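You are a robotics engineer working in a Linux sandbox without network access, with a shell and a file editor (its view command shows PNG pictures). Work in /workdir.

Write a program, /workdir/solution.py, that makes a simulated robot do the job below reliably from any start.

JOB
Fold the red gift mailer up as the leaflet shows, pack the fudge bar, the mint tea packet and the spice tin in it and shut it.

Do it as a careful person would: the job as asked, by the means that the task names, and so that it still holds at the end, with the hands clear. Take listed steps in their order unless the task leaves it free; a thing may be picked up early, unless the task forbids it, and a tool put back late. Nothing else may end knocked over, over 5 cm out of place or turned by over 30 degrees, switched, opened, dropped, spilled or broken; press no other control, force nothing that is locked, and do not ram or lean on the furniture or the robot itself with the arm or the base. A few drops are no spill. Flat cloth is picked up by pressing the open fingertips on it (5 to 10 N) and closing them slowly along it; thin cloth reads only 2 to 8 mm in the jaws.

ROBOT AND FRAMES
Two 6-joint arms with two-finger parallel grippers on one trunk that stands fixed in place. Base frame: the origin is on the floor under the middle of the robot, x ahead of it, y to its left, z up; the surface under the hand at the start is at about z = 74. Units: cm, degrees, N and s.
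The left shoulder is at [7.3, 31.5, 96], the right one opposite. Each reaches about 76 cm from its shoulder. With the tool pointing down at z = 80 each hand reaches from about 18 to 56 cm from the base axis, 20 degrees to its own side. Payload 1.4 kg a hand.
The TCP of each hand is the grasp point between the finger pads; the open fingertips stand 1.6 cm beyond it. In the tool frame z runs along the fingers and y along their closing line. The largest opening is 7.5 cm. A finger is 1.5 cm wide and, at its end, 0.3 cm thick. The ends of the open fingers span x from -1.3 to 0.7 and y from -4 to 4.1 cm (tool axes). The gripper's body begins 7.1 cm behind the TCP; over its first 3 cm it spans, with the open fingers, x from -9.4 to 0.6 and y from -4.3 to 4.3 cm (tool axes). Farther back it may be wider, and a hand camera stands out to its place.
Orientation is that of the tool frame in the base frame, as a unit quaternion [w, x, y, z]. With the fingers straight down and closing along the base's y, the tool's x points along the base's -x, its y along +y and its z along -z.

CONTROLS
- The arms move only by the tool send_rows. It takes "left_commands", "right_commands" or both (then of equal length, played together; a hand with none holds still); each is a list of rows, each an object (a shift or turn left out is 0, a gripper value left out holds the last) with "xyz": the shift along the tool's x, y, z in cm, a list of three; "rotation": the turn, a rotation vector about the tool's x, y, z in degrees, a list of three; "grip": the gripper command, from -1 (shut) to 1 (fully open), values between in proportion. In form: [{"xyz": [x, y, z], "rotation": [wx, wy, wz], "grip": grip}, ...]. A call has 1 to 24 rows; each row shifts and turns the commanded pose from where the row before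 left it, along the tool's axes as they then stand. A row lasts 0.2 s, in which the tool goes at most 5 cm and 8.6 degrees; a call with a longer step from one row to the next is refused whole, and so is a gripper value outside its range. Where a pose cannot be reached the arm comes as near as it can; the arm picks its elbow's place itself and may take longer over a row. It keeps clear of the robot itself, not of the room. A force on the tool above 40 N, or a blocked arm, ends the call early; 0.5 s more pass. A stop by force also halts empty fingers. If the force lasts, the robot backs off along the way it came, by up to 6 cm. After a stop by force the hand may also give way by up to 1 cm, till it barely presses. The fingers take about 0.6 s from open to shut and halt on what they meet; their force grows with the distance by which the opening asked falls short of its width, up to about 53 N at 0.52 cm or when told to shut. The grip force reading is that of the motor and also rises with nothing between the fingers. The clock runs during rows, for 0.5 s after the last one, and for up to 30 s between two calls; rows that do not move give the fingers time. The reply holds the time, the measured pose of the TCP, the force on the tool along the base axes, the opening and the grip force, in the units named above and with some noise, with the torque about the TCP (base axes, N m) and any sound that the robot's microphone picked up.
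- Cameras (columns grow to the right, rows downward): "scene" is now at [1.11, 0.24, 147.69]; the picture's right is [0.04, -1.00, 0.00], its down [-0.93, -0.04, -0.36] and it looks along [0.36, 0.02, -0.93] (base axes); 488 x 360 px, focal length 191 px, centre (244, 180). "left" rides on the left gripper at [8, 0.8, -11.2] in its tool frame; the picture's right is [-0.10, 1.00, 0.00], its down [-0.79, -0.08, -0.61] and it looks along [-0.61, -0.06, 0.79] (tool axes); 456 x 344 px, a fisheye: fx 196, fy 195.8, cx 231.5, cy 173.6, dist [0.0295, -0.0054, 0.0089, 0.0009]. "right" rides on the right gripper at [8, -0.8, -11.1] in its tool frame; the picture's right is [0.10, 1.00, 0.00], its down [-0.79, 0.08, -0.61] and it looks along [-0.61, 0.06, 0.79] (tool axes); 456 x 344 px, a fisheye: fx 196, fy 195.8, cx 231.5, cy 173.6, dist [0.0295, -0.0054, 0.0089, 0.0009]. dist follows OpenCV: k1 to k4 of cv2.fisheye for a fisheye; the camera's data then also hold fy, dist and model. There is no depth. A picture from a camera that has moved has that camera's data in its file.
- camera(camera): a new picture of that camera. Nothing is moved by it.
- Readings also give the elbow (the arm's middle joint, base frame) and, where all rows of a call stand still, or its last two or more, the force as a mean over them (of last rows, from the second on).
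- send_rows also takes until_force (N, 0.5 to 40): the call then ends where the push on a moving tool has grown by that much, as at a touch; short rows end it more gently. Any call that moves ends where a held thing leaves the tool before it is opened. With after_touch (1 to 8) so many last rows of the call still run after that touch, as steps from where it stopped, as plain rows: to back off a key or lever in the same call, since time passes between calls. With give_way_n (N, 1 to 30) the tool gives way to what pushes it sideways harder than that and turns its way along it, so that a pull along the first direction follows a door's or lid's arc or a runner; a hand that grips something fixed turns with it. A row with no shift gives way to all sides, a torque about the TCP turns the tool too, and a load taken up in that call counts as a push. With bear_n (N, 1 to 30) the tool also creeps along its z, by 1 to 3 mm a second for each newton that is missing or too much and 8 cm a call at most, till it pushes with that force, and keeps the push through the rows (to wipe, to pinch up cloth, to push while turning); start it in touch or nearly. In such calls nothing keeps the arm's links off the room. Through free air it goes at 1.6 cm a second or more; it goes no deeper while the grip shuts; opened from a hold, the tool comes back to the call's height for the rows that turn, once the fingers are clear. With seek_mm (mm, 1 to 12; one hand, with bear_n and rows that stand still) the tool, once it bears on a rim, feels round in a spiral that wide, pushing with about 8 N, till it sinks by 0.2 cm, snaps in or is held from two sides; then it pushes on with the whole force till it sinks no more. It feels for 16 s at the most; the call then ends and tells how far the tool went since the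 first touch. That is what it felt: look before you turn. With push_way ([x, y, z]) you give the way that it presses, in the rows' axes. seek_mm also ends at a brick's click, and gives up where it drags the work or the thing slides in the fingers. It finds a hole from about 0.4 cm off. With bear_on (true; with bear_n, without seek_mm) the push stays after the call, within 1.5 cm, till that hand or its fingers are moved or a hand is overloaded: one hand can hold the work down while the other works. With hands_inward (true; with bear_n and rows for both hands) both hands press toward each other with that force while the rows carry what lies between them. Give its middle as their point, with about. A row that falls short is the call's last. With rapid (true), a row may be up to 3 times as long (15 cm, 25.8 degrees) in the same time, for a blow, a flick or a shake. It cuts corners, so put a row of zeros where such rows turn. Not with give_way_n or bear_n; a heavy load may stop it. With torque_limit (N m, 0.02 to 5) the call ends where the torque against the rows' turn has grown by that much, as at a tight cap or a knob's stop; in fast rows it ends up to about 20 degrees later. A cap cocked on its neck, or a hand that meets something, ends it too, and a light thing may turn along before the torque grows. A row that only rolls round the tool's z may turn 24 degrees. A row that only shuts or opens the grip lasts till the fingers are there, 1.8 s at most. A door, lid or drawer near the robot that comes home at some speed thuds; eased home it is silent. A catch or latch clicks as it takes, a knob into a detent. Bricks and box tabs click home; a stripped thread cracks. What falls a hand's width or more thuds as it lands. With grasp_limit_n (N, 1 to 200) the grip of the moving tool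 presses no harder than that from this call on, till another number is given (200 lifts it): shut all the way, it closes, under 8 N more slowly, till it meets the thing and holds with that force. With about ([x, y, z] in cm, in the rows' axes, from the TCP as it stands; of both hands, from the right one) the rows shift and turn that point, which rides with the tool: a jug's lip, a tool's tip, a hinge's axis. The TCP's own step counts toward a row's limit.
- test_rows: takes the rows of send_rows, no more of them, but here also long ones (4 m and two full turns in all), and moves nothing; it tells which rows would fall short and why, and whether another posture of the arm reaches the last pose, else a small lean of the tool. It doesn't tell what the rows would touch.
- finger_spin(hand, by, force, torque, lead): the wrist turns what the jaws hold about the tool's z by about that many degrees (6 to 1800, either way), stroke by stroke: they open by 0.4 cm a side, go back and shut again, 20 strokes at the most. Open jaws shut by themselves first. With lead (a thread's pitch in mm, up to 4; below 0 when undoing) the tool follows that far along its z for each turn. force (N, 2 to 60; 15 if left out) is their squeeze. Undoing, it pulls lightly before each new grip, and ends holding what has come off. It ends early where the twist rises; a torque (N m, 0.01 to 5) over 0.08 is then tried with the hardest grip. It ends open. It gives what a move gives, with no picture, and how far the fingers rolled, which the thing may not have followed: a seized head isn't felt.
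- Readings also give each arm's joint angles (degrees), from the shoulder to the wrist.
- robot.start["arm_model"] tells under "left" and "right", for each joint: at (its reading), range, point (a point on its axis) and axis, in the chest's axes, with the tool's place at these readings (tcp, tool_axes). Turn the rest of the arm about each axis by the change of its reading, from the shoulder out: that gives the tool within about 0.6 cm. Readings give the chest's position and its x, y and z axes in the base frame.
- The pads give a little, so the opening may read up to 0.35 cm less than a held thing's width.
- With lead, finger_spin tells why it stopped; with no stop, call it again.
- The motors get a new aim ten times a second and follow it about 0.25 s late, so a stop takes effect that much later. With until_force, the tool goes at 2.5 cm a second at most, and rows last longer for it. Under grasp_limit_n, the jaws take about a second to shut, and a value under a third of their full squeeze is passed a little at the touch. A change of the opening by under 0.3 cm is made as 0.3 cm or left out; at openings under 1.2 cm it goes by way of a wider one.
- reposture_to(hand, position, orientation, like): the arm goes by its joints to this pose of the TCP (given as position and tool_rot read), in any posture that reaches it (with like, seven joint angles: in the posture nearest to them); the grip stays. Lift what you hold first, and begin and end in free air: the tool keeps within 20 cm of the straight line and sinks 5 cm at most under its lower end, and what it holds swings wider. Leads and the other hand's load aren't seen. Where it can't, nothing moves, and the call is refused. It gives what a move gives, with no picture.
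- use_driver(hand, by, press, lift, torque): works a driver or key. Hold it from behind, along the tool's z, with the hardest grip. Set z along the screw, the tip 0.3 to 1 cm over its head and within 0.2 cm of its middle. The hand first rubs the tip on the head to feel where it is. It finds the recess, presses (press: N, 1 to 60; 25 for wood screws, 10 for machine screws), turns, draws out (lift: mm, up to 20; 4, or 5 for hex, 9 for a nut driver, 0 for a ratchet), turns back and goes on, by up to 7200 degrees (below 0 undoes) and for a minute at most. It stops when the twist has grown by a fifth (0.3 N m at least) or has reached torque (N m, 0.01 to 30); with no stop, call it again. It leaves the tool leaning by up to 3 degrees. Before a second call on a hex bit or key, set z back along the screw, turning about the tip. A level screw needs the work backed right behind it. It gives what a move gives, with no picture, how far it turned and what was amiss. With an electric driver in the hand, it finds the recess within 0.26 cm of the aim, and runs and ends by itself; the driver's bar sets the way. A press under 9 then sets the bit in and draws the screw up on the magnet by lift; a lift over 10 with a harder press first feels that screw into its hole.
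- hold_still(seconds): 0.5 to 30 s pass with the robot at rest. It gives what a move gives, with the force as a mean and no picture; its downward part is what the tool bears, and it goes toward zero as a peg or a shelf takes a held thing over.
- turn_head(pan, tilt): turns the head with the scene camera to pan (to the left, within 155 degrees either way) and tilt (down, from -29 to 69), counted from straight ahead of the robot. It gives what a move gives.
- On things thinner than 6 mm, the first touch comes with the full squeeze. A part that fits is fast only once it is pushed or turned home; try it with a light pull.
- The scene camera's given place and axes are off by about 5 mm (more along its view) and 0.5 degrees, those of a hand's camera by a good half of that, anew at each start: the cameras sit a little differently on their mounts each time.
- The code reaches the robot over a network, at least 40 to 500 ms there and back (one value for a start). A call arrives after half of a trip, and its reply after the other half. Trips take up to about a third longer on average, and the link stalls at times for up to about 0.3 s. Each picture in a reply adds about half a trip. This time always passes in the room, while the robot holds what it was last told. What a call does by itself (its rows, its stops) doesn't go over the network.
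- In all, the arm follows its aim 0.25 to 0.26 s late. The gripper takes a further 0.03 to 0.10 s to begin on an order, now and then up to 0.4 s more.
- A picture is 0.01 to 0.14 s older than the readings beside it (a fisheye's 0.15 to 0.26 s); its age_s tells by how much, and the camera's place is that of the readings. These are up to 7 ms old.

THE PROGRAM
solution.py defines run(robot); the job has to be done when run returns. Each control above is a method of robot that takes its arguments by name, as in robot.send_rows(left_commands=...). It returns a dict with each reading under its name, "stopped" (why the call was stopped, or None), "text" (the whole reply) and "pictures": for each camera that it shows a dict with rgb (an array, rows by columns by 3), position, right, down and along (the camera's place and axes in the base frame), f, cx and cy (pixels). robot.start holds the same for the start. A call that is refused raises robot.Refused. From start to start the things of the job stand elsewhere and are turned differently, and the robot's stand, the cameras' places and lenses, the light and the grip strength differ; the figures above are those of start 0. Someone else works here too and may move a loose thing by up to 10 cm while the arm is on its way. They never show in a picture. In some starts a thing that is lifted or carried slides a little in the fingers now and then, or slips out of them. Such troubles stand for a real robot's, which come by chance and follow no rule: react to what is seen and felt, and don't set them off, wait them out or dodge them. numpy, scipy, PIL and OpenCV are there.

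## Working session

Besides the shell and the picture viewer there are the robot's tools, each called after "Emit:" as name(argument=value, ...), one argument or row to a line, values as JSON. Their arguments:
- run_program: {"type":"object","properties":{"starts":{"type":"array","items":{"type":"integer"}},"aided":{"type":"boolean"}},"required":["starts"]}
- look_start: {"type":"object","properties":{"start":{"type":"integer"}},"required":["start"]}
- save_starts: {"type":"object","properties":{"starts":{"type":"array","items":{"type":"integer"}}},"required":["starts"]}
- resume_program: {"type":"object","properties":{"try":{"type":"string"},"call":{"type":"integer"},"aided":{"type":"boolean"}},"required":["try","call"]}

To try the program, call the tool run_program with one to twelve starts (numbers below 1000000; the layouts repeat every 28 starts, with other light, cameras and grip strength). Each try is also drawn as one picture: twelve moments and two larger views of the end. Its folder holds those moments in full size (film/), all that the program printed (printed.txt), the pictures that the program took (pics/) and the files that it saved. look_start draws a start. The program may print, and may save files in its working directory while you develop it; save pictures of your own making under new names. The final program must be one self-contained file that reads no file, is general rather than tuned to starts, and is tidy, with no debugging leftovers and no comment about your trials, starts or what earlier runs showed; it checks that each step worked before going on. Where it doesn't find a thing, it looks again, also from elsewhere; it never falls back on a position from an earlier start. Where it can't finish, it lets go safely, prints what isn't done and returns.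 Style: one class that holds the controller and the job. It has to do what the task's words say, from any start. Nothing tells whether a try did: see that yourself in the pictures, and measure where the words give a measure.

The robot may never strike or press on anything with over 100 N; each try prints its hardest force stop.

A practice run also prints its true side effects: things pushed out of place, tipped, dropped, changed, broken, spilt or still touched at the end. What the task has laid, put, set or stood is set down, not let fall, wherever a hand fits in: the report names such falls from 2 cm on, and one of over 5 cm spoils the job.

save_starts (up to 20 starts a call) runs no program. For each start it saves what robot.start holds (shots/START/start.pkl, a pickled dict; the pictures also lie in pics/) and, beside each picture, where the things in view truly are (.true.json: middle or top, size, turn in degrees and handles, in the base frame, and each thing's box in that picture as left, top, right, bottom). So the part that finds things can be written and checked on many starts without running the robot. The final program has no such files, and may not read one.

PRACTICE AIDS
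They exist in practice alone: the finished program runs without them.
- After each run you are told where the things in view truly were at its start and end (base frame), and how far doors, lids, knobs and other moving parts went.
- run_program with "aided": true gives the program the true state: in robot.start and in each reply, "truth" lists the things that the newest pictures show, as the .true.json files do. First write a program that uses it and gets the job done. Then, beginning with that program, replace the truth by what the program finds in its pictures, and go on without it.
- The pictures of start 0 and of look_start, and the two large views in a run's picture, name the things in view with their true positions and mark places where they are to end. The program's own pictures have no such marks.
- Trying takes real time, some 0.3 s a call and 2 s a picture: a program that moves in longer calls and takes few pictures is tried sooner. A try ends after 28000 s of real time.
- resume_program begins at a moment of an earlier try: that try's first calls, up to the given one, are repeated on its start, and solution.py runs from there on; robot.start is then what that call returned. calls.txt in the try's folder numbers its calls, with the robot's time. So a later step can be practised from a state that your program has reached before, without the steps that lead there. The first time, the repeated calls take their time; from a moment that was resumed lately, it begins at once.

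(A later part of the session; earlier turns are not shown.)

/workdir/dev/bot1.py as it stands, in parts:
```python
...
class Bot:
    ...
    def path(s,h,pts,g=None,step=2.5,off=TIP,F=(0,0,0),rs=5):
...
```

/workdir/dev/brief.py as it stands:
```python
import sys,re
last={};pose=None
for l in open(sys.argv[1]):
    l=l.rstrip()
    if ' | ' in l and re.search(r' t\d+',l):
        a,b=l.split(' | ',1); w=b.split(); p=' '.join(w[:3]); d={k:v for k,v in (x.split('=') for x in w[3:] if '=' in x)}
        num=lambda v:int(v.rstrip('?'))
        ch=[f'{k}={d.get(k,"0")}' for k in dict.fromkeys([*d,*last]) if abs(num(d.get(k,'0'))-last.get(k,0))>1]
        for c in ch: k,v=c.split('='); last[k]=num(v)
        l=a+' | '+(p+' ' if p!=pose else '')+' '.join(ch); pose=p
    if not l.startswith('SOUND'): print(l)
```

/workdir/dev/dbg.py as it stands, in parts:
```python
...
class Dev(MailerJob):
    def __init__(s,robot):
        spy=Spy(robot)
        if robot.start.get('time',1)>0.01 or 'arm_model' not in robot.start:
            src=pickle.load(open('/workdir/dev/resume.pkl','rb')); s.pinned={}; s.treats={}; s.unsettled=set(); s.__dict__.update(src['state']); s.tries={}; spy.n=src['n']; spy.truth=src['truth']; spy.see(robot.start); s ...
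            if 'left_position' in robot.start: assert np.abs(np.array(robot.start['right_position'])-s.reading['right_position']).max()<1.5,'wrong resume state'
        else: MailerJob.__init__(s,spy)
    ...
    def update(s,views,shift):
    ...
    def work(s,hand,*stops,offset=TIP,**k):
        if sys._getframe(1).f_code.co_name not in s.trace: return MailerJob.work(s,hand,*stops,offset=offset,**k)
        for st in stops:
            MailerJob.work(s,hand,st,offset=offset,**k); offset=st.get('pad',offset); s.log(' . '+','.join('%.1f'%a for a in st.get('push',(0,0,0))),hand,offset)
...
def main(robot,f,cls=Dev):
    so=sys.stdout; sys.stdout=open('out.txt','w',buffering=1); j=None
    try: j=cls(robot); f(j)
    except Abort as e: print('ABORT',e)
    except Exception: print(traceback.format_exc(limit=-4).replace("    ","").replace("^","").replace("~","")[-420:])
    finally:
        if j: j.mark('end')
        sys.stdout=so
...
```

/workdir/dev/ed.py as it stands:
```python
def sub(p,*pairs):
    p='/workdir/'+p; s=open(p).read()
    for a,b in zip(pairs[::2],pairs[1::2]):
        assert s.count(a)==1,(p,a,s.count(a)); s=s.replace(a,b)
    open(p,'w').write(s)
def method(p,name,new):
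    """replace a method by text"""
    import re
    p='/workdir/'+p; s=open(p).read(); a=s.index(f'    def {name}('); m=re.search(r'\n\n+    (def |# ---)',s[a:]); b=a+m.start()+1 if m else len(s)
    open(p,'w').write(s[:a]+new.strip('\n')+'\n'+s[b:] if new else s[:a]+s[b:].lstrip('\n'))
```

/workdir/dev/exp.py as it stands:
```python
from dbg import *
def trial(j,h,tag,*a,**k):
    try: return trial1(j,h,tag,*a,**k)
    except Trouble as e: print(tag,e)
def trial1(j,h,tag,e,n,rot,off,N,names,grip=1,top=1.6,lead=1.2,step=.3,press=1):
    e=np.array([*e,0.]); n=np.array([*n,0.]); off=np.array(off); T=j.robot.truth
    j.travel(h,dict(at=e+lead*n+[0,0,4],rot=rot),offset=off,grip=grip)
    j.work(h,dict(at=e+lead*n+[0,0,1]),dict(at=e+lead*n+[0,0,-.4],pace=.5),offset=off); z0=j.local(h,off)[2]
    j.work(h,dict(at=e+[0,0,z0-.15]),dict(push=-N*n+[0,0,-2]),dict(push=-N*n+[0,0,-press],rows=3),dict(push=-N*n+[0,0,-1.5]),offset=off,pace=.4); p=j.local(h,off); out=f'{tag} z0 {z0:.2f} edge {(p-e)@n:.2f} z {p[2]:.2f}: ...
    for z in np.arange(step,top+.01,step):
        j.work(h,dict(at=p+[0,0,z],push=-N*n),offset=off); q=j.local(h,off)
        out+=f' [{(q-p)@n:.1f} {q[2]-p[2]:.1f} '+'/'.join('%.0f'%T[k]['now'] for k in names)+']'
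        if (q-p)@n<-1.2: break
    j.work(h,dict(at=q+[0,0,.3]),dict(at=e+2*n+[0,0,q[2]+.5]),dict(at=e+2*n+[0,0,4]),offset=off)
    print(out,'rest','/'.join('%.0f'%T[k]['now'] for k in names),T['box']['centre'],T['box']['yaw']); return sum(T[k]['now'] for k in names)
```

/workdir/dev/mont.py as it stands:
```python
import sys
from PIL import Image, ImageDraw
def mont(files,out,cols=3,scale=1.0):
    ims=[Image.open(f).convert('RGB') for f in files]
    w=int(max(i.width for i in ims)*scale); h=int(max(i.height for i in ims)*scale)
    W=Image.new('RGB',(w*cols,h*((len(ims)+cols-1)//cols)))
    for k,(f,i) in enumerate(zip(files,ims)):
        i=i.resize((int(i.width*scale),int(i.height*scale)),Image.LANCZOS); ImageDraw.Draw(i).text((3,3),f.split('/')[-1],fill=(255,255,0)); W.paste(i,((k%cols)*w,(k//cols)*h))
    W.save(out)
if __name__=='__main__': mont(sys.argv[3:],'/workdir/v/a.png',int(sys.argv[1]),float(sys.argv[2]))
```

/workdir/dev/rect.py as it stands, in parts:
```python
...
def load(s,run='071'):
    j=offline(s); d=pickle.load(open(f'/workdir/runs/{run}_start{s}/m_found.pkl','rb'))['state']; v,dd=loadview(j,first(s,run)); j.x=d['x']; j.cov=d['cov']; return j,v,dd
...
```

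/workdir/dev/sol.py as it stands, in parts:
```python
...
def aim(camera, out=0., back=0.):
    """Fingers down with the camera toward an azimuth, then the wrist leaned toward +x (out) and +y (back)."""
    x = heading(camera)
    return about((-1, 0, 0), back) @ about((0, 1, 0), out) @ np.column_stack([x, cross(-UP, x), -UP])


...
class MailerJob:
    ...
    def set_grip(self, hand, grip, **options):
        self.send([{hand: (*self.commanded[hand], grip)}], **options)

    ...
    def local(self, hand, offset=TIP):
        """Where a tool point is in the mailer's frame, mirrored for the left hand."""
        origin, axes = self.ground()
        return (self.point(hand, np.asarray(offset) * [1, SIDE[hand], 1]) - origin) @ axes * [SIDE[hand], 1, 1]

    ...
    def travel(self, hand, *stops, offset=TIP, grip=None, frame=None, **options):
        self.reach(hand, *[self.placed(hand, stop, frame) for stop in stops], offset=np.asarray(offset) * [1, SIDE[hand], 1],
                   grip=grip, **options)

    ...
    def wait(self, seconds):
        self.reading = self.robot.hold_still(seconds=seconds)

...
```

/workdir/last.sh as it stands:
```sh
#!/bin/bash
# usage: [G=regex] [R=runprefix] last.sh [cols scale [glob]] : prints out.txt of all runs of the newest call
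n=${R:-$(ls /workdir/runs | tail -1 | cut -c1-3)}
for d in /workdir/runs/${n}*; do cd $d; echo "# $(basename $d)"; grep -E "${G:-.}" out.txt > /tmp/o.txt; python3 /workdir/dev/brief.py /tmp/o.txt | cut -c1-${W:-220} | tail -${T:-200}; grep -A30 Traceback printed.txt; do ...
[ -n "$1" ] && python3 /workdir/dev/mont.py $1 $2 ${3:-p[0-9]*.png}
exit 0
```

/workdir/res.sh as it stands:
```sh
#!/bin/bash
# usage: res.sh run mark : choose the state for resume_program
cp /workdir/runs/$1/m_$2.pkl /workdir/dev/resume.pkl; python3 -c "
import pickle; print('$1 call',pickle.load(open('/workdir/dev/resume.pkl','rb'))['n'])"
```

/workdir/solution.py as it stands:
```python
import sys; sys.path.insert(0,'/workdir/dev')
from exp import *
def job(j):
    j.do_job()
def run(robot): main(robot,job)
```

```bash
cd /workdir/runs; for r in 05[0-9]_* 060_* 04[5-9]_*; do n=$(grep -c "click" $r/out.txt); [ $n -gt 0 ] && echo $r; done; for f in 056 057 058 059 060; do echo $f; grep -E "squeez|pinch|open|press|click|ro=90|lo=90" ${f}_*/out.txt | grep -v SOUND | sed -E 's/front=[0-9]+ |lid=[-0-9]+ |.[fb]e=[-0-9?]+ |back=[0-9]+ |[0-9.,]+,74.. -9. //g' | cut -c1-150 | head -16; done; cat 059_start12/solution.py | head -40; cat ../geo.py | head -40
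```

```text
055_start12
060_start12
056
201 look | t0 ro=90 rt=80 ri=99
205 front held 0.22 d 3.2,-5.9,4.2 at 3.5,-6.0,3.9 F 2,-2,14 | t1 ro=90 rt=80 ri=99
206 look | t1 ro=90 rt=80 ri=99
209 over d -5.6,3.6,1.3 at -5.7,4.1,1.6 F -3,-4,5 | t0 ro=90 rt=80 ri=99
210 held d -5.6,3.6,1.3 at -5.6,4.2,1.6 F -3,-4,5 | t0 ro=90 rt=80 ri=99
211 left d -19.7,2.1,5.5 at -19.8,2.8,5.6 F 2,-5,3 | t0 ro=90 rt=80 ri=99
212 look | t0 ro=90 rt=80 ri=99
215 over d -5.7,-3.4,1.4 at -5.9,-4.1,1.4 F -2,4,-5 | t0 ro=90 rt=80 ri=99
216 held d -5.7,-3.4,1.4 at -5.9,-4.0,1.4 F -2,3,-4 | t0 ro=90 rt=80 ri=99
217 left d -19.7,-2.2,5.5 at -19.9,-2.2,5.7 F 3,-5,2 | t0 ro=90 rt=80 ri=99
218 look | t0 ro=90 rt=80 ri=99
220 seated d -24.2,-3.0,-0.0 at -24.2,-3.1,0.0 F -7,-3,2 | t0 ro=90 rt=80 ri=99
221 lifted d -21.1,-3.0,6.1 at -20.5,-3.1,6.3 F -1,5,-0 | t0 lt=15 li=47 ro=90 rt=80 ri=99
225 look | t0 lo=4 lt=-4 li=24 ro=90 rt=80 ri=99
227 under d -19.0,-2.3,1.1 at -19.1,-2.6,1.2 F -4,3,-4 | t0 lo=6 lt=9 li=34 ro=90 rt=80 ri=99
228 up d -10.0,-2.3,6.6 at -10.3,-2.3,6.5 F -4,5,-4 | t1 lo=81 lt=4 li=24 ro=90 rt=80 ri=99
057
201 look | t0 ro=90 rt=80 ri=99
205 front held 0.22 d 3.2,-5.9,4.2 at 3.8,-6.3,3.8 F 2,-3,14 | t0 ro=90 rt=80 ri=99
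206 look | t0 ro=90 rt=80 ri=99
209 over d -5.6,3.6,1.3 at -5.7,3.8,1.3 F -2,-3,5 | t0 ro=90 rt=80 ri=99
210 held d -5.6,3.6,1.3 at -5.7,4.0,1.3 F -3,-4,4 | t0 ro=90 rt=80 ri=99
211 left d -19.7,2.1,5.5 at -19.8,2.8,5.6 F 2,-5,4 | t0 ro=90 rt=80 ri=99
212 look | t0 ro=90 rt=80 ri=99
215 over d -5.7,-3.4,1.3 at -5.8,-4.1,1.3 F -0,4,-5 | t0 ro=90 rt=80 ri=99
216 held d -5.7,-3.4,1.3 at -5.8,-4.1,1.3 F -2,3,-4 | t0 ro=90 rt=80 ri=99
217 left d -19.7,-2.2,5.5 at -19.9,-1.6,5.6 F 3,-4,2 | t0 ro=90 rt=80 ri=99
218 look | t0 ro=90 rt=80 ri=99
220 seated d -24.2,-3.0,-0.0 at -24.2,-3.1,0.0 F -8,-3,2 | t0 ro=90 rt=80 ri=99
221 lifted d -21.1,-3.0,6.1 at -20.6,-3.0,6.3 F -2,4,1 | t0 lt=15 li=46 ro=90 rt=80 ri=99
225 look | t0 lo=4 lt=-7 li=24 ro=90 rt=80 ri=99
227 under d -19.0,-2.3,1.1 at -19.1,-2.6,1.2 F -4,2,-4 | t0 lo=6 lt=6 li=36 ro=90 rt=80 ri=99
228 up d -10.0,-2.3,6.6 at -9.7,-2.4,7.1 F -1,4,-3 | t0 lo=87 li=24 ro=90 rt=80 ri=99
058
245 10 69.4 109.2 89.9 d -8.9,-0.0,7.8 at -8.6,0.3,7.9 F 0,-1,11 | t0 lo=90 lt=71 li=109 ro=90 rt=80 ri=99
246 20 69.4 108.9 89.9 d -8.9,-0.0,7.8 at -8.6,0.3,7.8 F 0,-1,21 | t0 lo=90 lt=71 li=109 ro=90 rt=80 ri=99
247 27 69.4 108.8 89.9 d -8.9,-0.0,7.8 at -8.7,-0.0,7.4 F 2,1,28 | t0 lo=90 lt=71 li=109 ro=90 rt=80 ri=99
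248 33 69.4 108.6 89.9 d -8.9,-0.0,7.8 at -8.7,-0.2,7.1 F 1,2,33 | t0 lo=90 lt=71 li=109 ro=90 rt=80 ri=99
249 up 69.4 109.1 89.9 d -8.9,-0.0,9.5 at -8.9,-0.2,9.6 F 1,-0,-3 | t0 lo=90 lt=71 li=109 ro=90 rt=80 ri=99
251 10 69.4 108.9 89.9 d -8.5,-0.0,7.8 at -8.5,-0.6,7.9 F -2,-2,12 | t0 lo=90 lt=71 li=109 ro=90 rt=80 ri=99
252 20 69.4 108.6 89.9 d -8.5,-0.0,7.8 at -8.5,-0.7,7.8 F -0,1,23 | t0 lo=90 lt=71 li=109 ro=90 rt=80 ri=99
253 27 69.4 108.5 89.9 d -8.5,-0.0,7.8 at -8.6,-0.9,7.4 F 1,1,27 | t0 lo=90 lt=71 li=108 ro=90 rt=80 ri=99
254 33 69.4 108.4 89.8 d -8.5,-0.0,7.8 at -8.6,-1.0,7.1 F 0,2,33 | t0 lo=90 lt=70 li=108 ro=90 rt=80 ri=99
255 up 69.4 108.8 89.9 d -8.5,-0.0,9.5 at -8.4,-0.3,9.7 F -1,-0,-4 | t0 lo=90 lt=69 li=109 ro=90 rt=80 ri=99
059
244 pinch w0.87 73.4 106.7 d -8.7,-1.3,2.2 at -8.7,-1.5,2.2 F 2,1,4 | t0 lo=90 lt=73 li=107 ro=90 rt=80 ri=99
245 8 w0.87 73.4 106.7 d -8.7,-1.3,2.2 at -8.6,-1.6,2.1 F 1,1,9 | t0 lo=90 lt=73 li=107 ro=90 rt=80 ri=99
246 16 w0.87 73.4 106.7 d -8.7,-1.3,2.2 at -8.6,-1.8,1.9 F 2,-0,16 | t0 lo=90 lt=73 li=107 ro=90 rt=80 ri=99
247 22 w0.87 73.6 106.6 d -8.7,-1.3,2.2 at -8.7,-2.1,1.7 F 2,-0,22 | t0 lo=90 lt=74 li=107 ro=90 rt=80 ri=99
248 22 w0.87 73.8 106.4 d -8.7,-1.3,2.2 at -8.7,-2.1,1.7 F 2,1,20 | t0 lo=90 lt=74 li=106 ro=90 rt=80 ri=99
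060
247 pinched 0.9 d -8.7,-1.3,2.2 at -8.7,-1.4,2.2 F 1,-1,3 | t0 lo=90 lt=74 li=106 ro=90 rt=80 ri=99
248 open d -8.7,-1.3,2.2 at -8.8,-1.5,2.1 F 2,2,1 | t0 lo=90 lt=74 li=105 ro=90 rt=80 ri=99
NOTE 249 heard click, click
249 pressed click, click d -8.8,-0.5,7.8 at -8.7,-1.4,7.6 F 0,-1,23 | t0 lo=90 lt=86 li=94 ro=90 rt=80 ri=99
251 look | t1 lo=90 lt=86 li=94 ro=90 rt=80 ri=99
254 flap held 0.25 d -3.5,6.1,21.4 at -3.5,6.0,21.5 F -1,-3,1 | t1 lo=95 lt=91 li=94 ro=90 rt=80 ri=99
255 bent d -3.5,11.9,14.8 at -3.4,11.9,15.0 F 1,1,6 | t0 flap=122 lo=90 lt=86 li=94 ro=90 rt=80 ri=99
259 left d -18.5,7.8,20.6 at -18.8,7.9,20.9 F 2,1,-3 | t1 flap=122? lo=90 lt=86 li=94 ro=90 rt=80 ri=99
260 look | t1 flap=122? lo=90 lt=86 li=94 ro=90 rt=80 ri=99
263 w 6.64 d -3.5,6.3,16.9 at -3.6,6.2,17.1 F -1,-7,-1 | t1 flap=67 lo=90 lt=86 li=94 ro=90 rt=80 ri=99
264 w 6.05 d -3.5,6.1,18.7 at -4.1,5.1,17.6 F -1,-9,-1 | t1 flap=67 lo=90 lt=86 li=94 ro=90 rt=80 ri=99
265 w 4.96 d -3.5,4.2,17.0 at -4.1,4.1,16.0 F 0,8,0 | t1 flap=63 lo=90 lt=86 li=94 ro=90 rt=80 ri=99
266 w 3.25 d -3.5,3.4,15.3 at -3.9,3.8,15.7 F -0,6,2 | t1 flap=39 lo=90 lt=86 li=94 ro=90 rt=80 ri=99
268 w 1.99 d -3.5,4.0,14.3 at -3.8,5.1,15.5 F -2,3,3 | t0 flap=30 lo=90 lt=86 li=94 ro=90 rt=80 ri=99
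270 w 0.81 d -3.5,5.2,13.9 at -3.5,6.6,15.4 F -3,-0,5 | t0 flap=19 lo=90 lt=86 li=94 ro=90 rt=80 ri=99
272 flat 0.25 d -3.1,5.5,14.2 at -3.2,6.0,15.8 F -6,-1,9 | t0 flap=4 lo=90 lt=86 li=94 ro=90 rt=80 ri=99
import sys; sys.path.insert(0,'/workdir/dev')
from exp import *
def job(j):
    h='left'; T=j.robot.truth
    def st(tag): j.log(f"{tag} w{j.reading['left_gripper_width']} {T['left top']['now']:.1f} {T['left inner']['now']:.1f}",h)
    j.work(h,dict(at=(8.7,-1.3,2.2)))
    j.set_grip(h,-1,grasp_limit_n=25); st('pinch')
    for f in (8,16,22,22,28):
        j.work(h,dict(at=(8.7,-1.3,2.2),push=(0,0,-f),rows=4)); st(f)
    j.work(h,dict(at=(8.7,-1.3,2.2)))
    j.set_grip(h,-.2); st('open')
    j.work(h,dict(at=(8.7,-1.3,9.5))); j.look(); st('up'); j.latch_side(h,8.8); j.look()
def run(robot): main(robot,job)
import json,glob,numpy as np,collections
acc=collections.defaultdict(list)
for i in range(28):
    T={}
    for f in glob.glob(f'shots/{i}/pics/*.true.json'):
        for t in json.load(open(f))['things']: T[t['name']]=t
    m=T['red gift mailer']; c=np.array(m['centre'])
    a=np.radians(m['yaw'])
    # refine yaw
    R=np.array([[np.cos(a),-np.sin(a),0],[np.sin(a),np.cos(a),0],[0,0,1]])
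    for n,t in T.items():
        if n.startswith('red gift mailer '):
            for k in('centre','top','pivot'):
                if k in t: acc[n,k].append((np.array(t[k])-c)@R)
            if 'axis' in t: acc[n,'axis'].append(np.array(t['axis'])@R)
            if 'handles' in t: acc[n,'handle'].append((np.array(t['handles'][0])-c)@R)
            if 'shut_open' in t: acc[n,'so'].append(t['shut_open']+[t['now']])
        elif n not in('red gift mailer','fudge bar','mint tea packet','spice tin'): print(i,t)
for k in sorted(acc):
    v=np.array(acc[k]); print(k[0][16:].ljust(20),k[1].ljust(7),len(v),v.mean(0).round(2),v.std(0).round(2))
```

```bash
cd /workdir/runs; for f in 054 055 057; do echo $f; grep -v "^==\|SOUND" ${f}_*/out.txt | grep -E "o=(8[0-9]|9[0-9])|click" | sed -E 's/front=[0-9]+ |lid=[-0-9]+ |back=[0-9]+ |[0-9.,]+,74.. -[89]. //g; s/ro=90 rt=80 ri=99//' | cut -c1-150 | tail -22; done; cat 055_start12/solution.py | head -30; grep -B1 -A3 '"red gift mailer right inner wall"\|"red gift mailer right wall top"' ../shots/12/pics/000_scene.true.json | head -5; python3 - <<'E'
import json
for t in json.load(open('/workdir/shots/12/pics/000_scene.true.json'))['things']:
    if 'right inner' in t['name'] or t['name']=='red gift mailer' or 'inside' in t['name']: print(t)
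E
```

```text
054
163 3.28 1.1 d 9.1,-2.3,2.2 at 8.2,-1.9,2.5 F -3,-1,4 | t0 lbe=-30 rfe=89 rbe=89? ro=89 rt=97 ri=66
164 3.28 0.4 d 8.0,-2.3,1.2 at 7.5,-1.8,1.5 F 5,-3,2 | t0 lbe=-30 rfe=89 rbe=89? ro=89 rt=98 ri=63
166 12 2.86 8.3 d 8.0,-2.3,1.2 at 7.7,-1.8,1.4 F 4,-3,4 | t0 lbe=-30 rfe=90 rbe=89? ro=89 rt=95 ri=69
167 2.86 8.0 d 8.1,-2.3,1.2 at 7.8,-1.7,1.4 F -0,-0,2 | t0 lbe=-30 rfe=89 rbe=89? ro=89 rt=95 ri=69
169 20 2.3 13.8 d 8.1,-2.3,1.2 at 7.9,-1.8,1.4 F 2,-2,3 | t0 lbe=-30 rfe=90 rbe=89? ro=90 rt=80 ri=88
170 1.93 8.9 d 8.3,-2.3,1.2 at 8.1,-1.8,1.5 F -4,4,-1 | t0 lbe=-30 rfe=90 rbe=89? ro=89 rt=76 ri=95
172 30 0.87 26.4 d 8.3,-2.3,1.2 at 8.6,-1.8,1.4 F -4,3,-2 | t0 lbe=-30 rfe=89 rbe=89? ro=90 rt=72 ri=109
173 0.87 26.8 d 9.1,-2.3,1.2 at 8.7,-1.8,1.5 F -6,2,-1 | t0 lbe=-30 rfe=89 rbe=89? ro=90 rt=71 ri=109
174 1.04 30.3 d 9.1,-2.3,1.2 at 8.9,-1.8,1.5 F -13,4,-1 | t1 lbe=-29 rfe=89 rbe=89? ro=90 rt=69 ri=110
175 1.54 30.9 d 9.0,-2.3,1.2 at 9.0,-1.7,1.5 F -13,2,-0 | t1 lbe=-30 rfe=90 rbe=89? ro=90 rt=64 ri=111
176 0.87 26.6 d 8.7,-2.3,1.2 at 9.2,-1.8,1.3 F 5,-3,2 | t0 lbe=-30 rfe=90 rbe=89? ro=90 rt=72 ri=108
179 look | t0 lbe=-29 rfe=90 rbe=89? ro=90 rt=76 ri=103
181 look | t0 lbe=-30 rfe=90 rbe=89? ro=90 rt=77 ri=103
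055
187 4 d 8.9,-1.0,7.8 at 9.1,-1.0,8.1 F 1,-2,9 | t0 lbe=-30 rfe=90 rbe=89? ro=90 rt=77 ri=102
188 8 d 8.9,-1.0,7.8 at 9.0,-1.1,8.0 F 0,-1,13 | t0 lbe=-29 rfe=90 rbe=89? ro=90 rt=78 ri=101
189 12 d 8.9,-1.0,7.8 at 9.0,-1.2,7.9 F -1,-1,17 | t0 lbe=-29 rfe=90 rbe=89? ro=90 rt=80 ri=100
NOTE 190 heard click, click
190 17 d 8.9,-1.0,7.8 at 9.0,-1.2,7.8 F -1,-1,20 | t0 lbe=-29 rfe=90 rbe=89? 
191 22 d 8.9,-1.0,7.8 at 9.1,-1.5,7.6 F -0,-2,25 | t0 lbe=-29 rfe=90 rbe=89? 
192 28 d 8.9,-1.0,7.8 at 9.3,-1.8,7.2 F 1,-2,30 | t0 lbe=-29 rfe=90 rbe=89? 
194 look | t0 lbe=-30 rfe=90 rbe=89? 
057
215 over d -5.7,-3.4,1.3 at -5.8,-4.1,1.3 F -0,4,-5 | t0 lfe=166 lbe=94 rfe=90 rbe=90 
216 held d -5.7,-3.4,1.3 at -5.8,-4.1,1.3 F -2,3,-4 | t0 lfe=165 lbe=94 rfe=89 rbe=90 
217 left d -19.7,-2.2,5.5 at -19.9,-1.6,5.6 F 3,-4,2 | t0 lfe=97 lbe=94 rfe=89 rbe=90 
218 look | t0 lfe=97 lbe=94 rfe=89 rbe=90 
220 seated d -24.2,-3.0,-0.0 at -24.2,-3.1,0.0 F -8,-3,2 | t0 lfe=97 lbe=94 rfe=89 rbe=90 
221 lifted d -21.1,-3.0,6.1 at -20.6,-3.0,6.3 F -2,4,1 | t0 lfe=97 lbe=94 lt=15 li=46 rfe=90 rbe=90 
225 look | t0 lfe=97 lbe=94? lo=4 lt=-7 li=24 rfe=90 rbe=90 
227 under d -19.0,-2.3,1.1 at -19.1,-2.6,1.2 F -4,2,-4 | t0 lfe=97 lbe=94? lo=6 lt=6 li=36 rfe=90 rbe=89 
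228 up d -10.0,-2.3,6.6 at -9.7,-2.4,7.1 F -1,4,-3 | t0 lfe=97 lbe=94 lo=87 li=24 rfe=90 rbe=90 
229 8 3.02 d -9.3,-2.3,9.6 at -9.0,-2.3,9.9 F 2,0,-5 | t0 lfe=97 lbe=94 lo=87 li=24 rfe=90 rbe=90? 
230 35 3.64 d -8.3,-2.3,9.5 at -7.9,-2.9,9.7 F -2,5,-1 | t0 lfe=97 lbe=94 lo=90 lt=7 li=33 rfe=90 rbe=90? 
231 55 3.64 d -7.7,-2.3,9.0 at -7.4,-3.0,9.2 F -3,-0,1 | t0 lfe=97 lbe=94 lo=90 lt=14 li=47 rfe=90 rbe=90? 
232 75 3.64 d -7.3,-2.3,8.4 at -7.0,-2.9,8.3 F -2,1,1 | t0 lid=-4? lfe=97 lbe=94 lo=90 lt=31 li=57 rfe=90 rbe=89 
233 100 2.69 d -7.0,-2.3,7.5 at -7.4,-3.0,7.0 F -3,-3,5 | t0 lid=-4? lfe=94 lbe=94 lo=86 lt=69 li=60 rfe=90 rbe=89 
234 120 3.0 d -6.7,-2.3,6.5 at -6.6,-3.0,6.4 F -5,-4,3 | t0 lid=-4? lfe=93 lbe=93 lo=89 lt=76 li=56 rfe=90 rbe=89 
235 135 3.58 d -6.1,-2.3,5.1 at -6.0,-3.0,5.1 F -4,-4,3 | t0 lid=-4? lfe=92 lbe=92 lo=88 lt=85 li=55 rfe=90 rbe=89 
236 150 3.28 d -6.3,-2.3,3.7 at -5.9,-2.7,3.8 F -3,-3,2 | t0 lid=-4? lfe=90 lbe=90 lo=89 lt=95 li=56 rfe=90 rbe=89 
238 squeezed 2.44 d -8.2,-1.3,1.1 at -7.9,-1.5,1.4 F -4,-4,5 | t0 lid=-4? lfe=90 lbe=90 lo=90 lt=83 li=83 rfe=90 rbe=89 
239 shut 0.87 d -8.1,-1.3,1.1 at -8.5,-1.5,1.4 F -7,-4,4 | t0 lid=-4? lfe=90 lbe=90 lo=90 lt=69 li=111 rfe=90 rbe=90 
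242 look | t0 lfe=89 lbe=90 lo=90 lt=70 li=109 rfe=90 rbe=90 
243 pressed None d -8.5,-0.5,7.8 at -8.6,-1.4,7.7 F 0,-0,26 | t0 lfe=89 lbe=90 lo=90 lt=71 li=109 rfe=90 rbe=90 
245 look | t0 lfe=89 lbe=90? lo=89 lt=69 li=109 rfe=90 rbe=90 
import sys; sys.path.insert(0,'/workdir/dev')
from exp import *
def job(j):
    h='right'; rot=aim(-90,0,-21)
    j.travel(h,dict(at=(3,-2,9),rot=aim(-60,25,-10)),grip=1); j.peek('right')
    j.travel(h,dict(at=(9,-2,11),rot=rot),grip=-1)
    j.work(h,dict(at=(8.9,-1,7.9),pace=.6))
    for f in (4,8,12,17,22,28):
        j.work(h,dict(at=(8.9,-1,7.8),push=(0,0,-f))); j.log(f,h)
    j.work(h,dict(at=(9,-1,8)),dict(at=(9,-2.3,11))); j.look()
def run(robot): main(robot,job)
{"time_s": 0.0, "things": [{"name": "red gift mailer", "centre": [42.2, 1.8, 74.1], "size": [18.6, 11.3, 0.3], "yaw": -96.0, "tilt": 0, "foot_top_z": [74.0, 74.3], "box": [213, 212, 256, 236]}, {"name": "fudge bar", "centre": [56.1, 19.9, 74.9], "size": [8.5, 4.2, 1.8], "yaw": 15.0, "tilt": 0, "foot_top_z": [74.0, 75.8], "box": [192, 191, 203, 208]}, {"name": "red gift mailer inside", "top": [42.6, 1.8, 74.3], "size": [14.2, 8.6], "yaw": -96.0}, {"name": "mint tea packet", "centre": [46.1, 33.8, 74.9], "size": [7.0, 4.8, 1.8], "yaw": 78.0, "tilt": 0, "foot_top_z": [74.0, 75.8], "box": [154, 213, 174, 226]}, {"name": "spice tin", "centre": [44.4, -36.0, 74.9], "size": [5.4, 5.4, 1.8], "yaw": -123.0, "tilt": 0, "foot_top_z": [74.0, 75.8], "box": [311, 207, 324, 219]}, {"name": "red gift mailer right front ear", "centre": [31.9, -8.7, 74.1], "handles": [[32.1, -10.7, 74.1]], "moves": "turns", "axis": [-0.99, 0.1, 0.0], "pivot": [32.0, -6.2, 74.1], "now": -0.0, "shut_open": [90.0, 0.0], "box": [256, 237, 269, 253]}, {"name": "red gift mailer right wall top", "centre": [40.5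, -15.1, 74.1], "moves": "turns", "axis": [-0.99, 0.1, 0.0], "pivot": [40.5, -14.7, 74.1], "now": 0.0, "shut_open": [90.0, 0.0], "box": [272, 214, 275, 237]}, {"name": "red gift mailer right outer wall", "centre": [40.9, -11.1, 74.1], "moves": "turns", "axis": [-0.99, 0.1, 0.0], "pivot": [41.3, -7.5, 74.1], "now": -0.0, "shut_open": [90.0, 0.0], "box": [256, 213, 274, 237]}, {"name": "red gift mailer right inner wall", "centre": [40.1, -19.0, 74.1], "handles": [[39.8, -21.8, 74.1]], "moves": "turns", "axis": [-0.99, 0.1, 0.0], "pivot": [40.4, -15.4, 74.1], "now": 0.0, "shut_open": [90.0, 0.0], "box": [274, 214, 292, 237]}, {"name": "red gift mailer front wall", "centre": [33.0, 2.8, 74.1], "moves": "turns", "axis": [0.1, 0.99, 0.0], "pivot": [36.6, 2.4, 74.1], "now": -0.0, "shut_open": [90.0, 0.0], "box": [211, 235, 256, 254]}, {"name": "red gift mailer right back ear", "centre": [50.1, -10.6, 74.1], "handles": [[49.6, -12.5, 74.1]], "moves": "turns", "axis": [-0.99, 0.1, 0.0], "pivot": [50.6, -8.1, 74.1], "now": 0.0, "shut_open": [90.0, 0.0], "box": [256, 200, 262, 213]}, {"name": "red gift mailer back wall", "centre": [51.5, 0.8, 74.1], "moves": "turns", "axis": [-0.1, -0.99, 0.0], "pivot": [47.8, 1.2, 74.1], "now": -0.0, "shut_open": [90.0, 0.0], "box": [217, 199, 256, 213]}, {"name": "red gift mailer left front ear", "centre": [34.3, 14.2, 74.1], "handles": [[34.9, 16.1, 74.1]], "moves": "turns", "axis": [0.99, -0.1, 0.0], "pivot": [33.8, 11.7, 74.1], "now": -0.0, "shut_open": [90.0, 0.0], "box": [199, 235, 214, 252]}, {"name": "red gift mailer right lid wing", "centre": [59.4, -11.0, 74.1], "handles": [[60.1, -13.9, 74.1]], "moves": "turns", "axis": [-0.99, 0.1, 0.0], "pivot": [59.6, -8.3, 74.1], "now": 0.0, "shut_open": [90.0, 0.0], "box": [254, 184, 266, 200]}, {"name":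 "red gift mailer left outer wall", "centre": [43.6, 14.7, 74.1], "moves": "turns", "axis": [0.99, -0.1, 0.0], "pivot": [43.2, 11.1, 74.1], "now": -0.0, "shut_open": [90.0, 0.0], "box": [196, 211, 216, 235]}, {"name": "red gift mailer lid", "centre": [60.6, -0.1, 74.1], "moves": "turns", "axis": [-0.1, -0.99, 0.0], "pivot": [55.1, 0.5, 74.1], "now": -0.0, "shut_open": [90.0, 0.0], "box": [221, 182, 254, 200]}]}
{'name': 'red gift mailer', 'centre': [42.2, 1.8, 74.1], 'size': [18.6, 11.3, 0.3], 'yaw': -96.0, 'tilt': 0, 'foot_top_z': [74.0, 74.3], 'box': [213, 212, 256, 236]}
{'name': 'red gift mailer inside', 'top': [42.6, 1.8, 74.3], 'size': [14.2, 8.6], 'yaw': -96.0}
{'name': 'red gift mailer right inner wall', 'centre': [40.1, -19.0, 74.1], 'handles': [[39.8, -21.8, 74.1]], 'moves': 'turns', 'axis': [-0.99, 0.1, 0.0], 'pivot': [40.4, -15.4, 74.1], 'now': 0.0, 'shut_open': [90.0, 0.0], 'box': [274, 214, 292, 237]}
```

```bash
cd /workdir && python3 - <<'E'
import sys; sys.path.insert(0,'/workdir/dev')
from ed import *
sub('dev/dbg.py',"s.__dict__.update(src['state']); s.tries={};","s.__dict__.update(src['state']); s.tries={}; s.trace=(); s.until=None; s.patience=2; s.cheat=True;")
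E
cat > solution.py <<'E'
import sys; sys.path.insert(0,'/workdir/dev')
from exp import *
def job(j):
    h='right'; T=j.robot.truth; rot=aim(-90,0,-21)
    def st(tag):
        o,t,i=(T['right '+k]['now'] for k in('outer','top','inner')); x=9.33+7.3*np.cos(np.radians(o))+.68*np.cos(np.radians(o+t))+7.39*np.cos(np.radians(o+t+i))
        print(f"{tag} w{j.reading['right_gripper_width']} f{j.reading['right_finger_force']} {o} {t} {i} tab {x:.2f} at",j.local(h).round(1),j.reading.get('heard',''))
    st('start')
    j.travel(h,dict(at=(9,-2,11),rot=rot),grip=-.3)
    for pinch in (5,10,16):
        j.work(h,dict(at=(8.8,-1.3,3.6),pace=1.5)); st('down')
        j.set_grip(h,-1,grasp_limit_n=pinch); st(f'pinch {pinch}'); j.wait(1); st('wait')
        for f in (8,14,20,26):
            if j.local(h)[2]>1.8: j.work(h,dict(at=(8.8,-1.3,3.6),push=(0,0,-f),rows=3)); st(f'  push {f}')
        j.work(h,dict(at=j.local(h),rows=2)); st('relax')
        j.set_grip(h,-.3,grasp_limit_n=200); st('open')
        if T['right top']['now']>72.5: break
    x=j.local(h)[0]+.1
    j.work(h, dict(at=(x, -1.3, 9.5)), dict(at=(x, -.5, 9.5), grip=-1, rows=4), dict(at=(x, -.5, 7.8), pace=.6))
    for f in (8,14,20,26): j.work(h,dict(push=(0,0,-f),rows=3)); st(f'press {f}')
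    j.work(h, dict(at=(x, -.5, 8)), dict(at=(x + 1, -1.5, 11))); st('end')
def run(robot): main(robot,job)
E
./res.sh 084_start0 322
```

```text
084_start0 call 322
```

Emit:
resume_program(
  try="084_start0",
  call=322,
  aided=true,
)

```text
start 0: the program ran to its end; ended at 592 s after 16 calls; force stops 0; side effects: treats front is still touched; picture: runs/085_start0/film.png
truly, at the start (base frame, cm): red gift mailer middle [32.0, 9.2, 74.1], turned -108.0 degrees; fudge bar middle [42.1, 36.6, 74.9], turned 139.0 degrees; red gift mailer inside top [32.4, 9.0, 74.3], turned -108.0 degrees; mint tea packet middle [54.6, 30.0, 74.9], turned -149.0 degrees; spice tin middle [58.2, -20.1, 74.9], turned -178.0 degrees; red gift mailer right outer wall middle [28.0, -3.2, 74.1], turned to -0.0 degrees (shut 90.0, open 0.0); red gift mailer right wall top middle [26.8, -7.0, 74.1], turned to 0.0 degrees (shut 90.0, open 0.0); red gift mailer right inner wall middle [25.6, -10.7, 74.1], turned to 0.0 degrees (shut 90.0, open 0.0); red gift mailer right front ear middle [19.7, 1.0, 74.1], turned to -0.0 degrees (shut 90.0, open 0.0); red gift mailer right back ear middle [37.2, -4.6, 74.1], turned to 0.0 degrees (shut 90.0, open 0.0); red gift mailer front wall middle [23.2, 12.0, 74.1], turned to -0.0 degrees (shut 90.0, open 0.0); red gift mailer back wall middle [40.9, 6.3, 74.1], turned to -0.0 degrees (shut 90.0, open 0.0); red gift mailer right lid wing middle [46.2, -6.9, 74.1], turned to 0.0 degrees (shut 90.0, open 0.0); red gift mailer lid middle [49.6, 3.5, 74.1], turned to -0.0 degrees (shut 90.0, open 0.0); red gift mailer left front ear middle [26.8, 22.9, 74.1], turned to -0.0 degrees (shut 90.0, open 0.0); red gift mailer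 left outer wall middle [36.0, 21.5, 74.1], turned to -0.0 degrees (shut 90.0, open 0.0)
truly, at the end (base frame, cm): red gift mailer middle [39.3, 0.5, 74.2], turned -89.0 degrees; red gift mailer inside top [39.6, 0.5, 74.3], turned -89.0 degrees; spice tin middle [55.6, -34.3, 74.9], turned 160.0 degrees; red gift mailer front wall middle [33.4, 0.4, 77.8], turned to 86.8 degrees (shut 90.0, open 0.0); red gift mailer right wall top middle [39.5, -8.5, 81.5], turned to 80.4 degrees (shut 90.0, open 0.0); red gift mailer left front ear middle [33.1, 11.9, 77.7], turned to -1.3 degrees (shut 90.0, open 0.0); red gift mailer right lid wing middle [45.5, -10.3, 86.9], turned to 0.2 degrees (shut 90.0, open 0.0); red gift mailer right inner wall middle [39.5, -8.1, 78.0], turned to 98.9 degrees (shut 90.0, open 0.0); red gift mailer right outer wall middle [39.5, -8.8, 77.8], turned to 89.7 degrees (shut 90.0, open 0.0); red gift mailer right front ear middle [36.1, -8.6, 77.8], turned to 89.5 degrees (shut 90.0, open 0.0); red gift mailer left outer wall middle [38.9, 13.5, 74.2], turned to 0.0 degrees (shut 90.0, open 0.0); red gift mailer back wall middle [45.0, 0.7, 77.8], turned to 88.1 degrees (shut 90.0, open 0.0); red gift mailer lid middle [45.3, 0.7, 86.9], turned to 0.3 degrees (shut 90.0, open 0.0); red gift mailer left back ear middle [46.0, 11.9, 77.6], turned to -29.8 degrees (shut 90.0, open 0.0); red gift mailer left wall top middle [38.9, 17.5, 74.2], turned to 0.0 degrees (shut 90.0, open 0.0); red gift mailer left lid wing middle [44.7, 11.5, 86.9], turned to 7.7 degrees (shut 90.0, open 0.0)
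truly, parts that move: red gift mailer right outer wall turns from 90 (shut) to 0 (open) degrees: -0 at the start, -1.5 to 90.6 on the way, 89.7 at the end; red gift mailer right wall top turns from 90 (shut) to 0 (open) degrees: 0 at the start, -0.2 to 98.4 on the way, 80.4 at the end; red gift mailer right inner wall turns from 90 (shut) to 0 (open) degrees: 0 at the start, 0 to 111.2 on the way, 98.9 at the end; red gift mailer right front ear turns from 90 (shut) to 0 (open) degrees: -0 at the start, -1 to 163.4 on the way, 89.5 at the end; red gift mailer right back ear turns from 90 (shut) to 0 (open) degrees: 0 at the start, -70.3 to 165.6 on the way, 89.5 at the end; red gift mailer front wall turns from 90 (shut) to 0 (open) degrees: -0 at the start, -0 to 86.8 on the way, 86.8 at the end; red gift mailer back wall turns from 90 (shut) to 0 (open) degrees: -0 at the start, -0 to 159.9 on the way, 88.1 at the end; red gift mailer right lid wing turns from 90 (shut) to 0 (open) degrees: 0 at the start, 0 to 0.2 on the way, 0.2 at the end
```

```bash
cd /workdir; W=150 T=3000 ./last.sh | grep -v '^==' | head -70
```

```text
# 085_start0
start w0.0 f39.7 89.9 69.4 109.3 tab 8.53 at [22.1 -4.2 13.1]
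down w2.6 f0.2 89.9 69.4 109.2 tab 8.51 at [ 9.  -1.7  3.4]
pinch 5 w0.89 f22.0 89.9 73.6 106.5 tab 8.69 at [ 8.9 -1.3  3.4]
wait w0.89 f22.0 89.9 73.6 106.5 tab 8.69 at [ 8.9 -1.3  3.4]
  push 8 w0.89 f22.4 89.9 73.6 106.5 tab 8.69 at [ 8.9 -1.5  3.3]
  push 14 w0.89 f21.7 89.9 73.6 106.5 tab 8.69 at [ 8.9 -1.5  3.2]
  push 20 w0.9 f22.4 89.8 75.2 105.0 tab 8.70 at [ 8.8 -1.7  3.1]
NOTE 330 heard click, click
  push 26 w0.9 f22.5 89.7 80.4 99.9 tab 8.70 at [ 9.  -2.2  2.6] click, click
relax w0.9 f22.8 89.7 80.4 99.9 tab 8.70 at [ 8.8 -1.3  3.3]
open w2.6 f0.1 89.7 80.4 99.0 tab 8.58 at [ 9.3 -2.   2.5]
press 8 w0.0 f40.6 89.7 80.4 99.0 tab 8.58 at [ 9.4 -0.9  7.7]
press 14 w0.0 f41.0 89.7 80.4 98.9 tab 8.57 at [ 9.4 -1.   7.6]
press 20 w0.0 f41.0 89.7 80.4 98.9 tab 8.57 at [ 9.4 -1.1  7.5]
press 26 w0.0 f40.7 89.7 80.4 98.9 tab 8.57 at [ 9.6 -1.6  6.9]
end w0.0 f40.9 89.7 80.4 98.9 tab 8.57 at [10.  -1.1 11.4]
```

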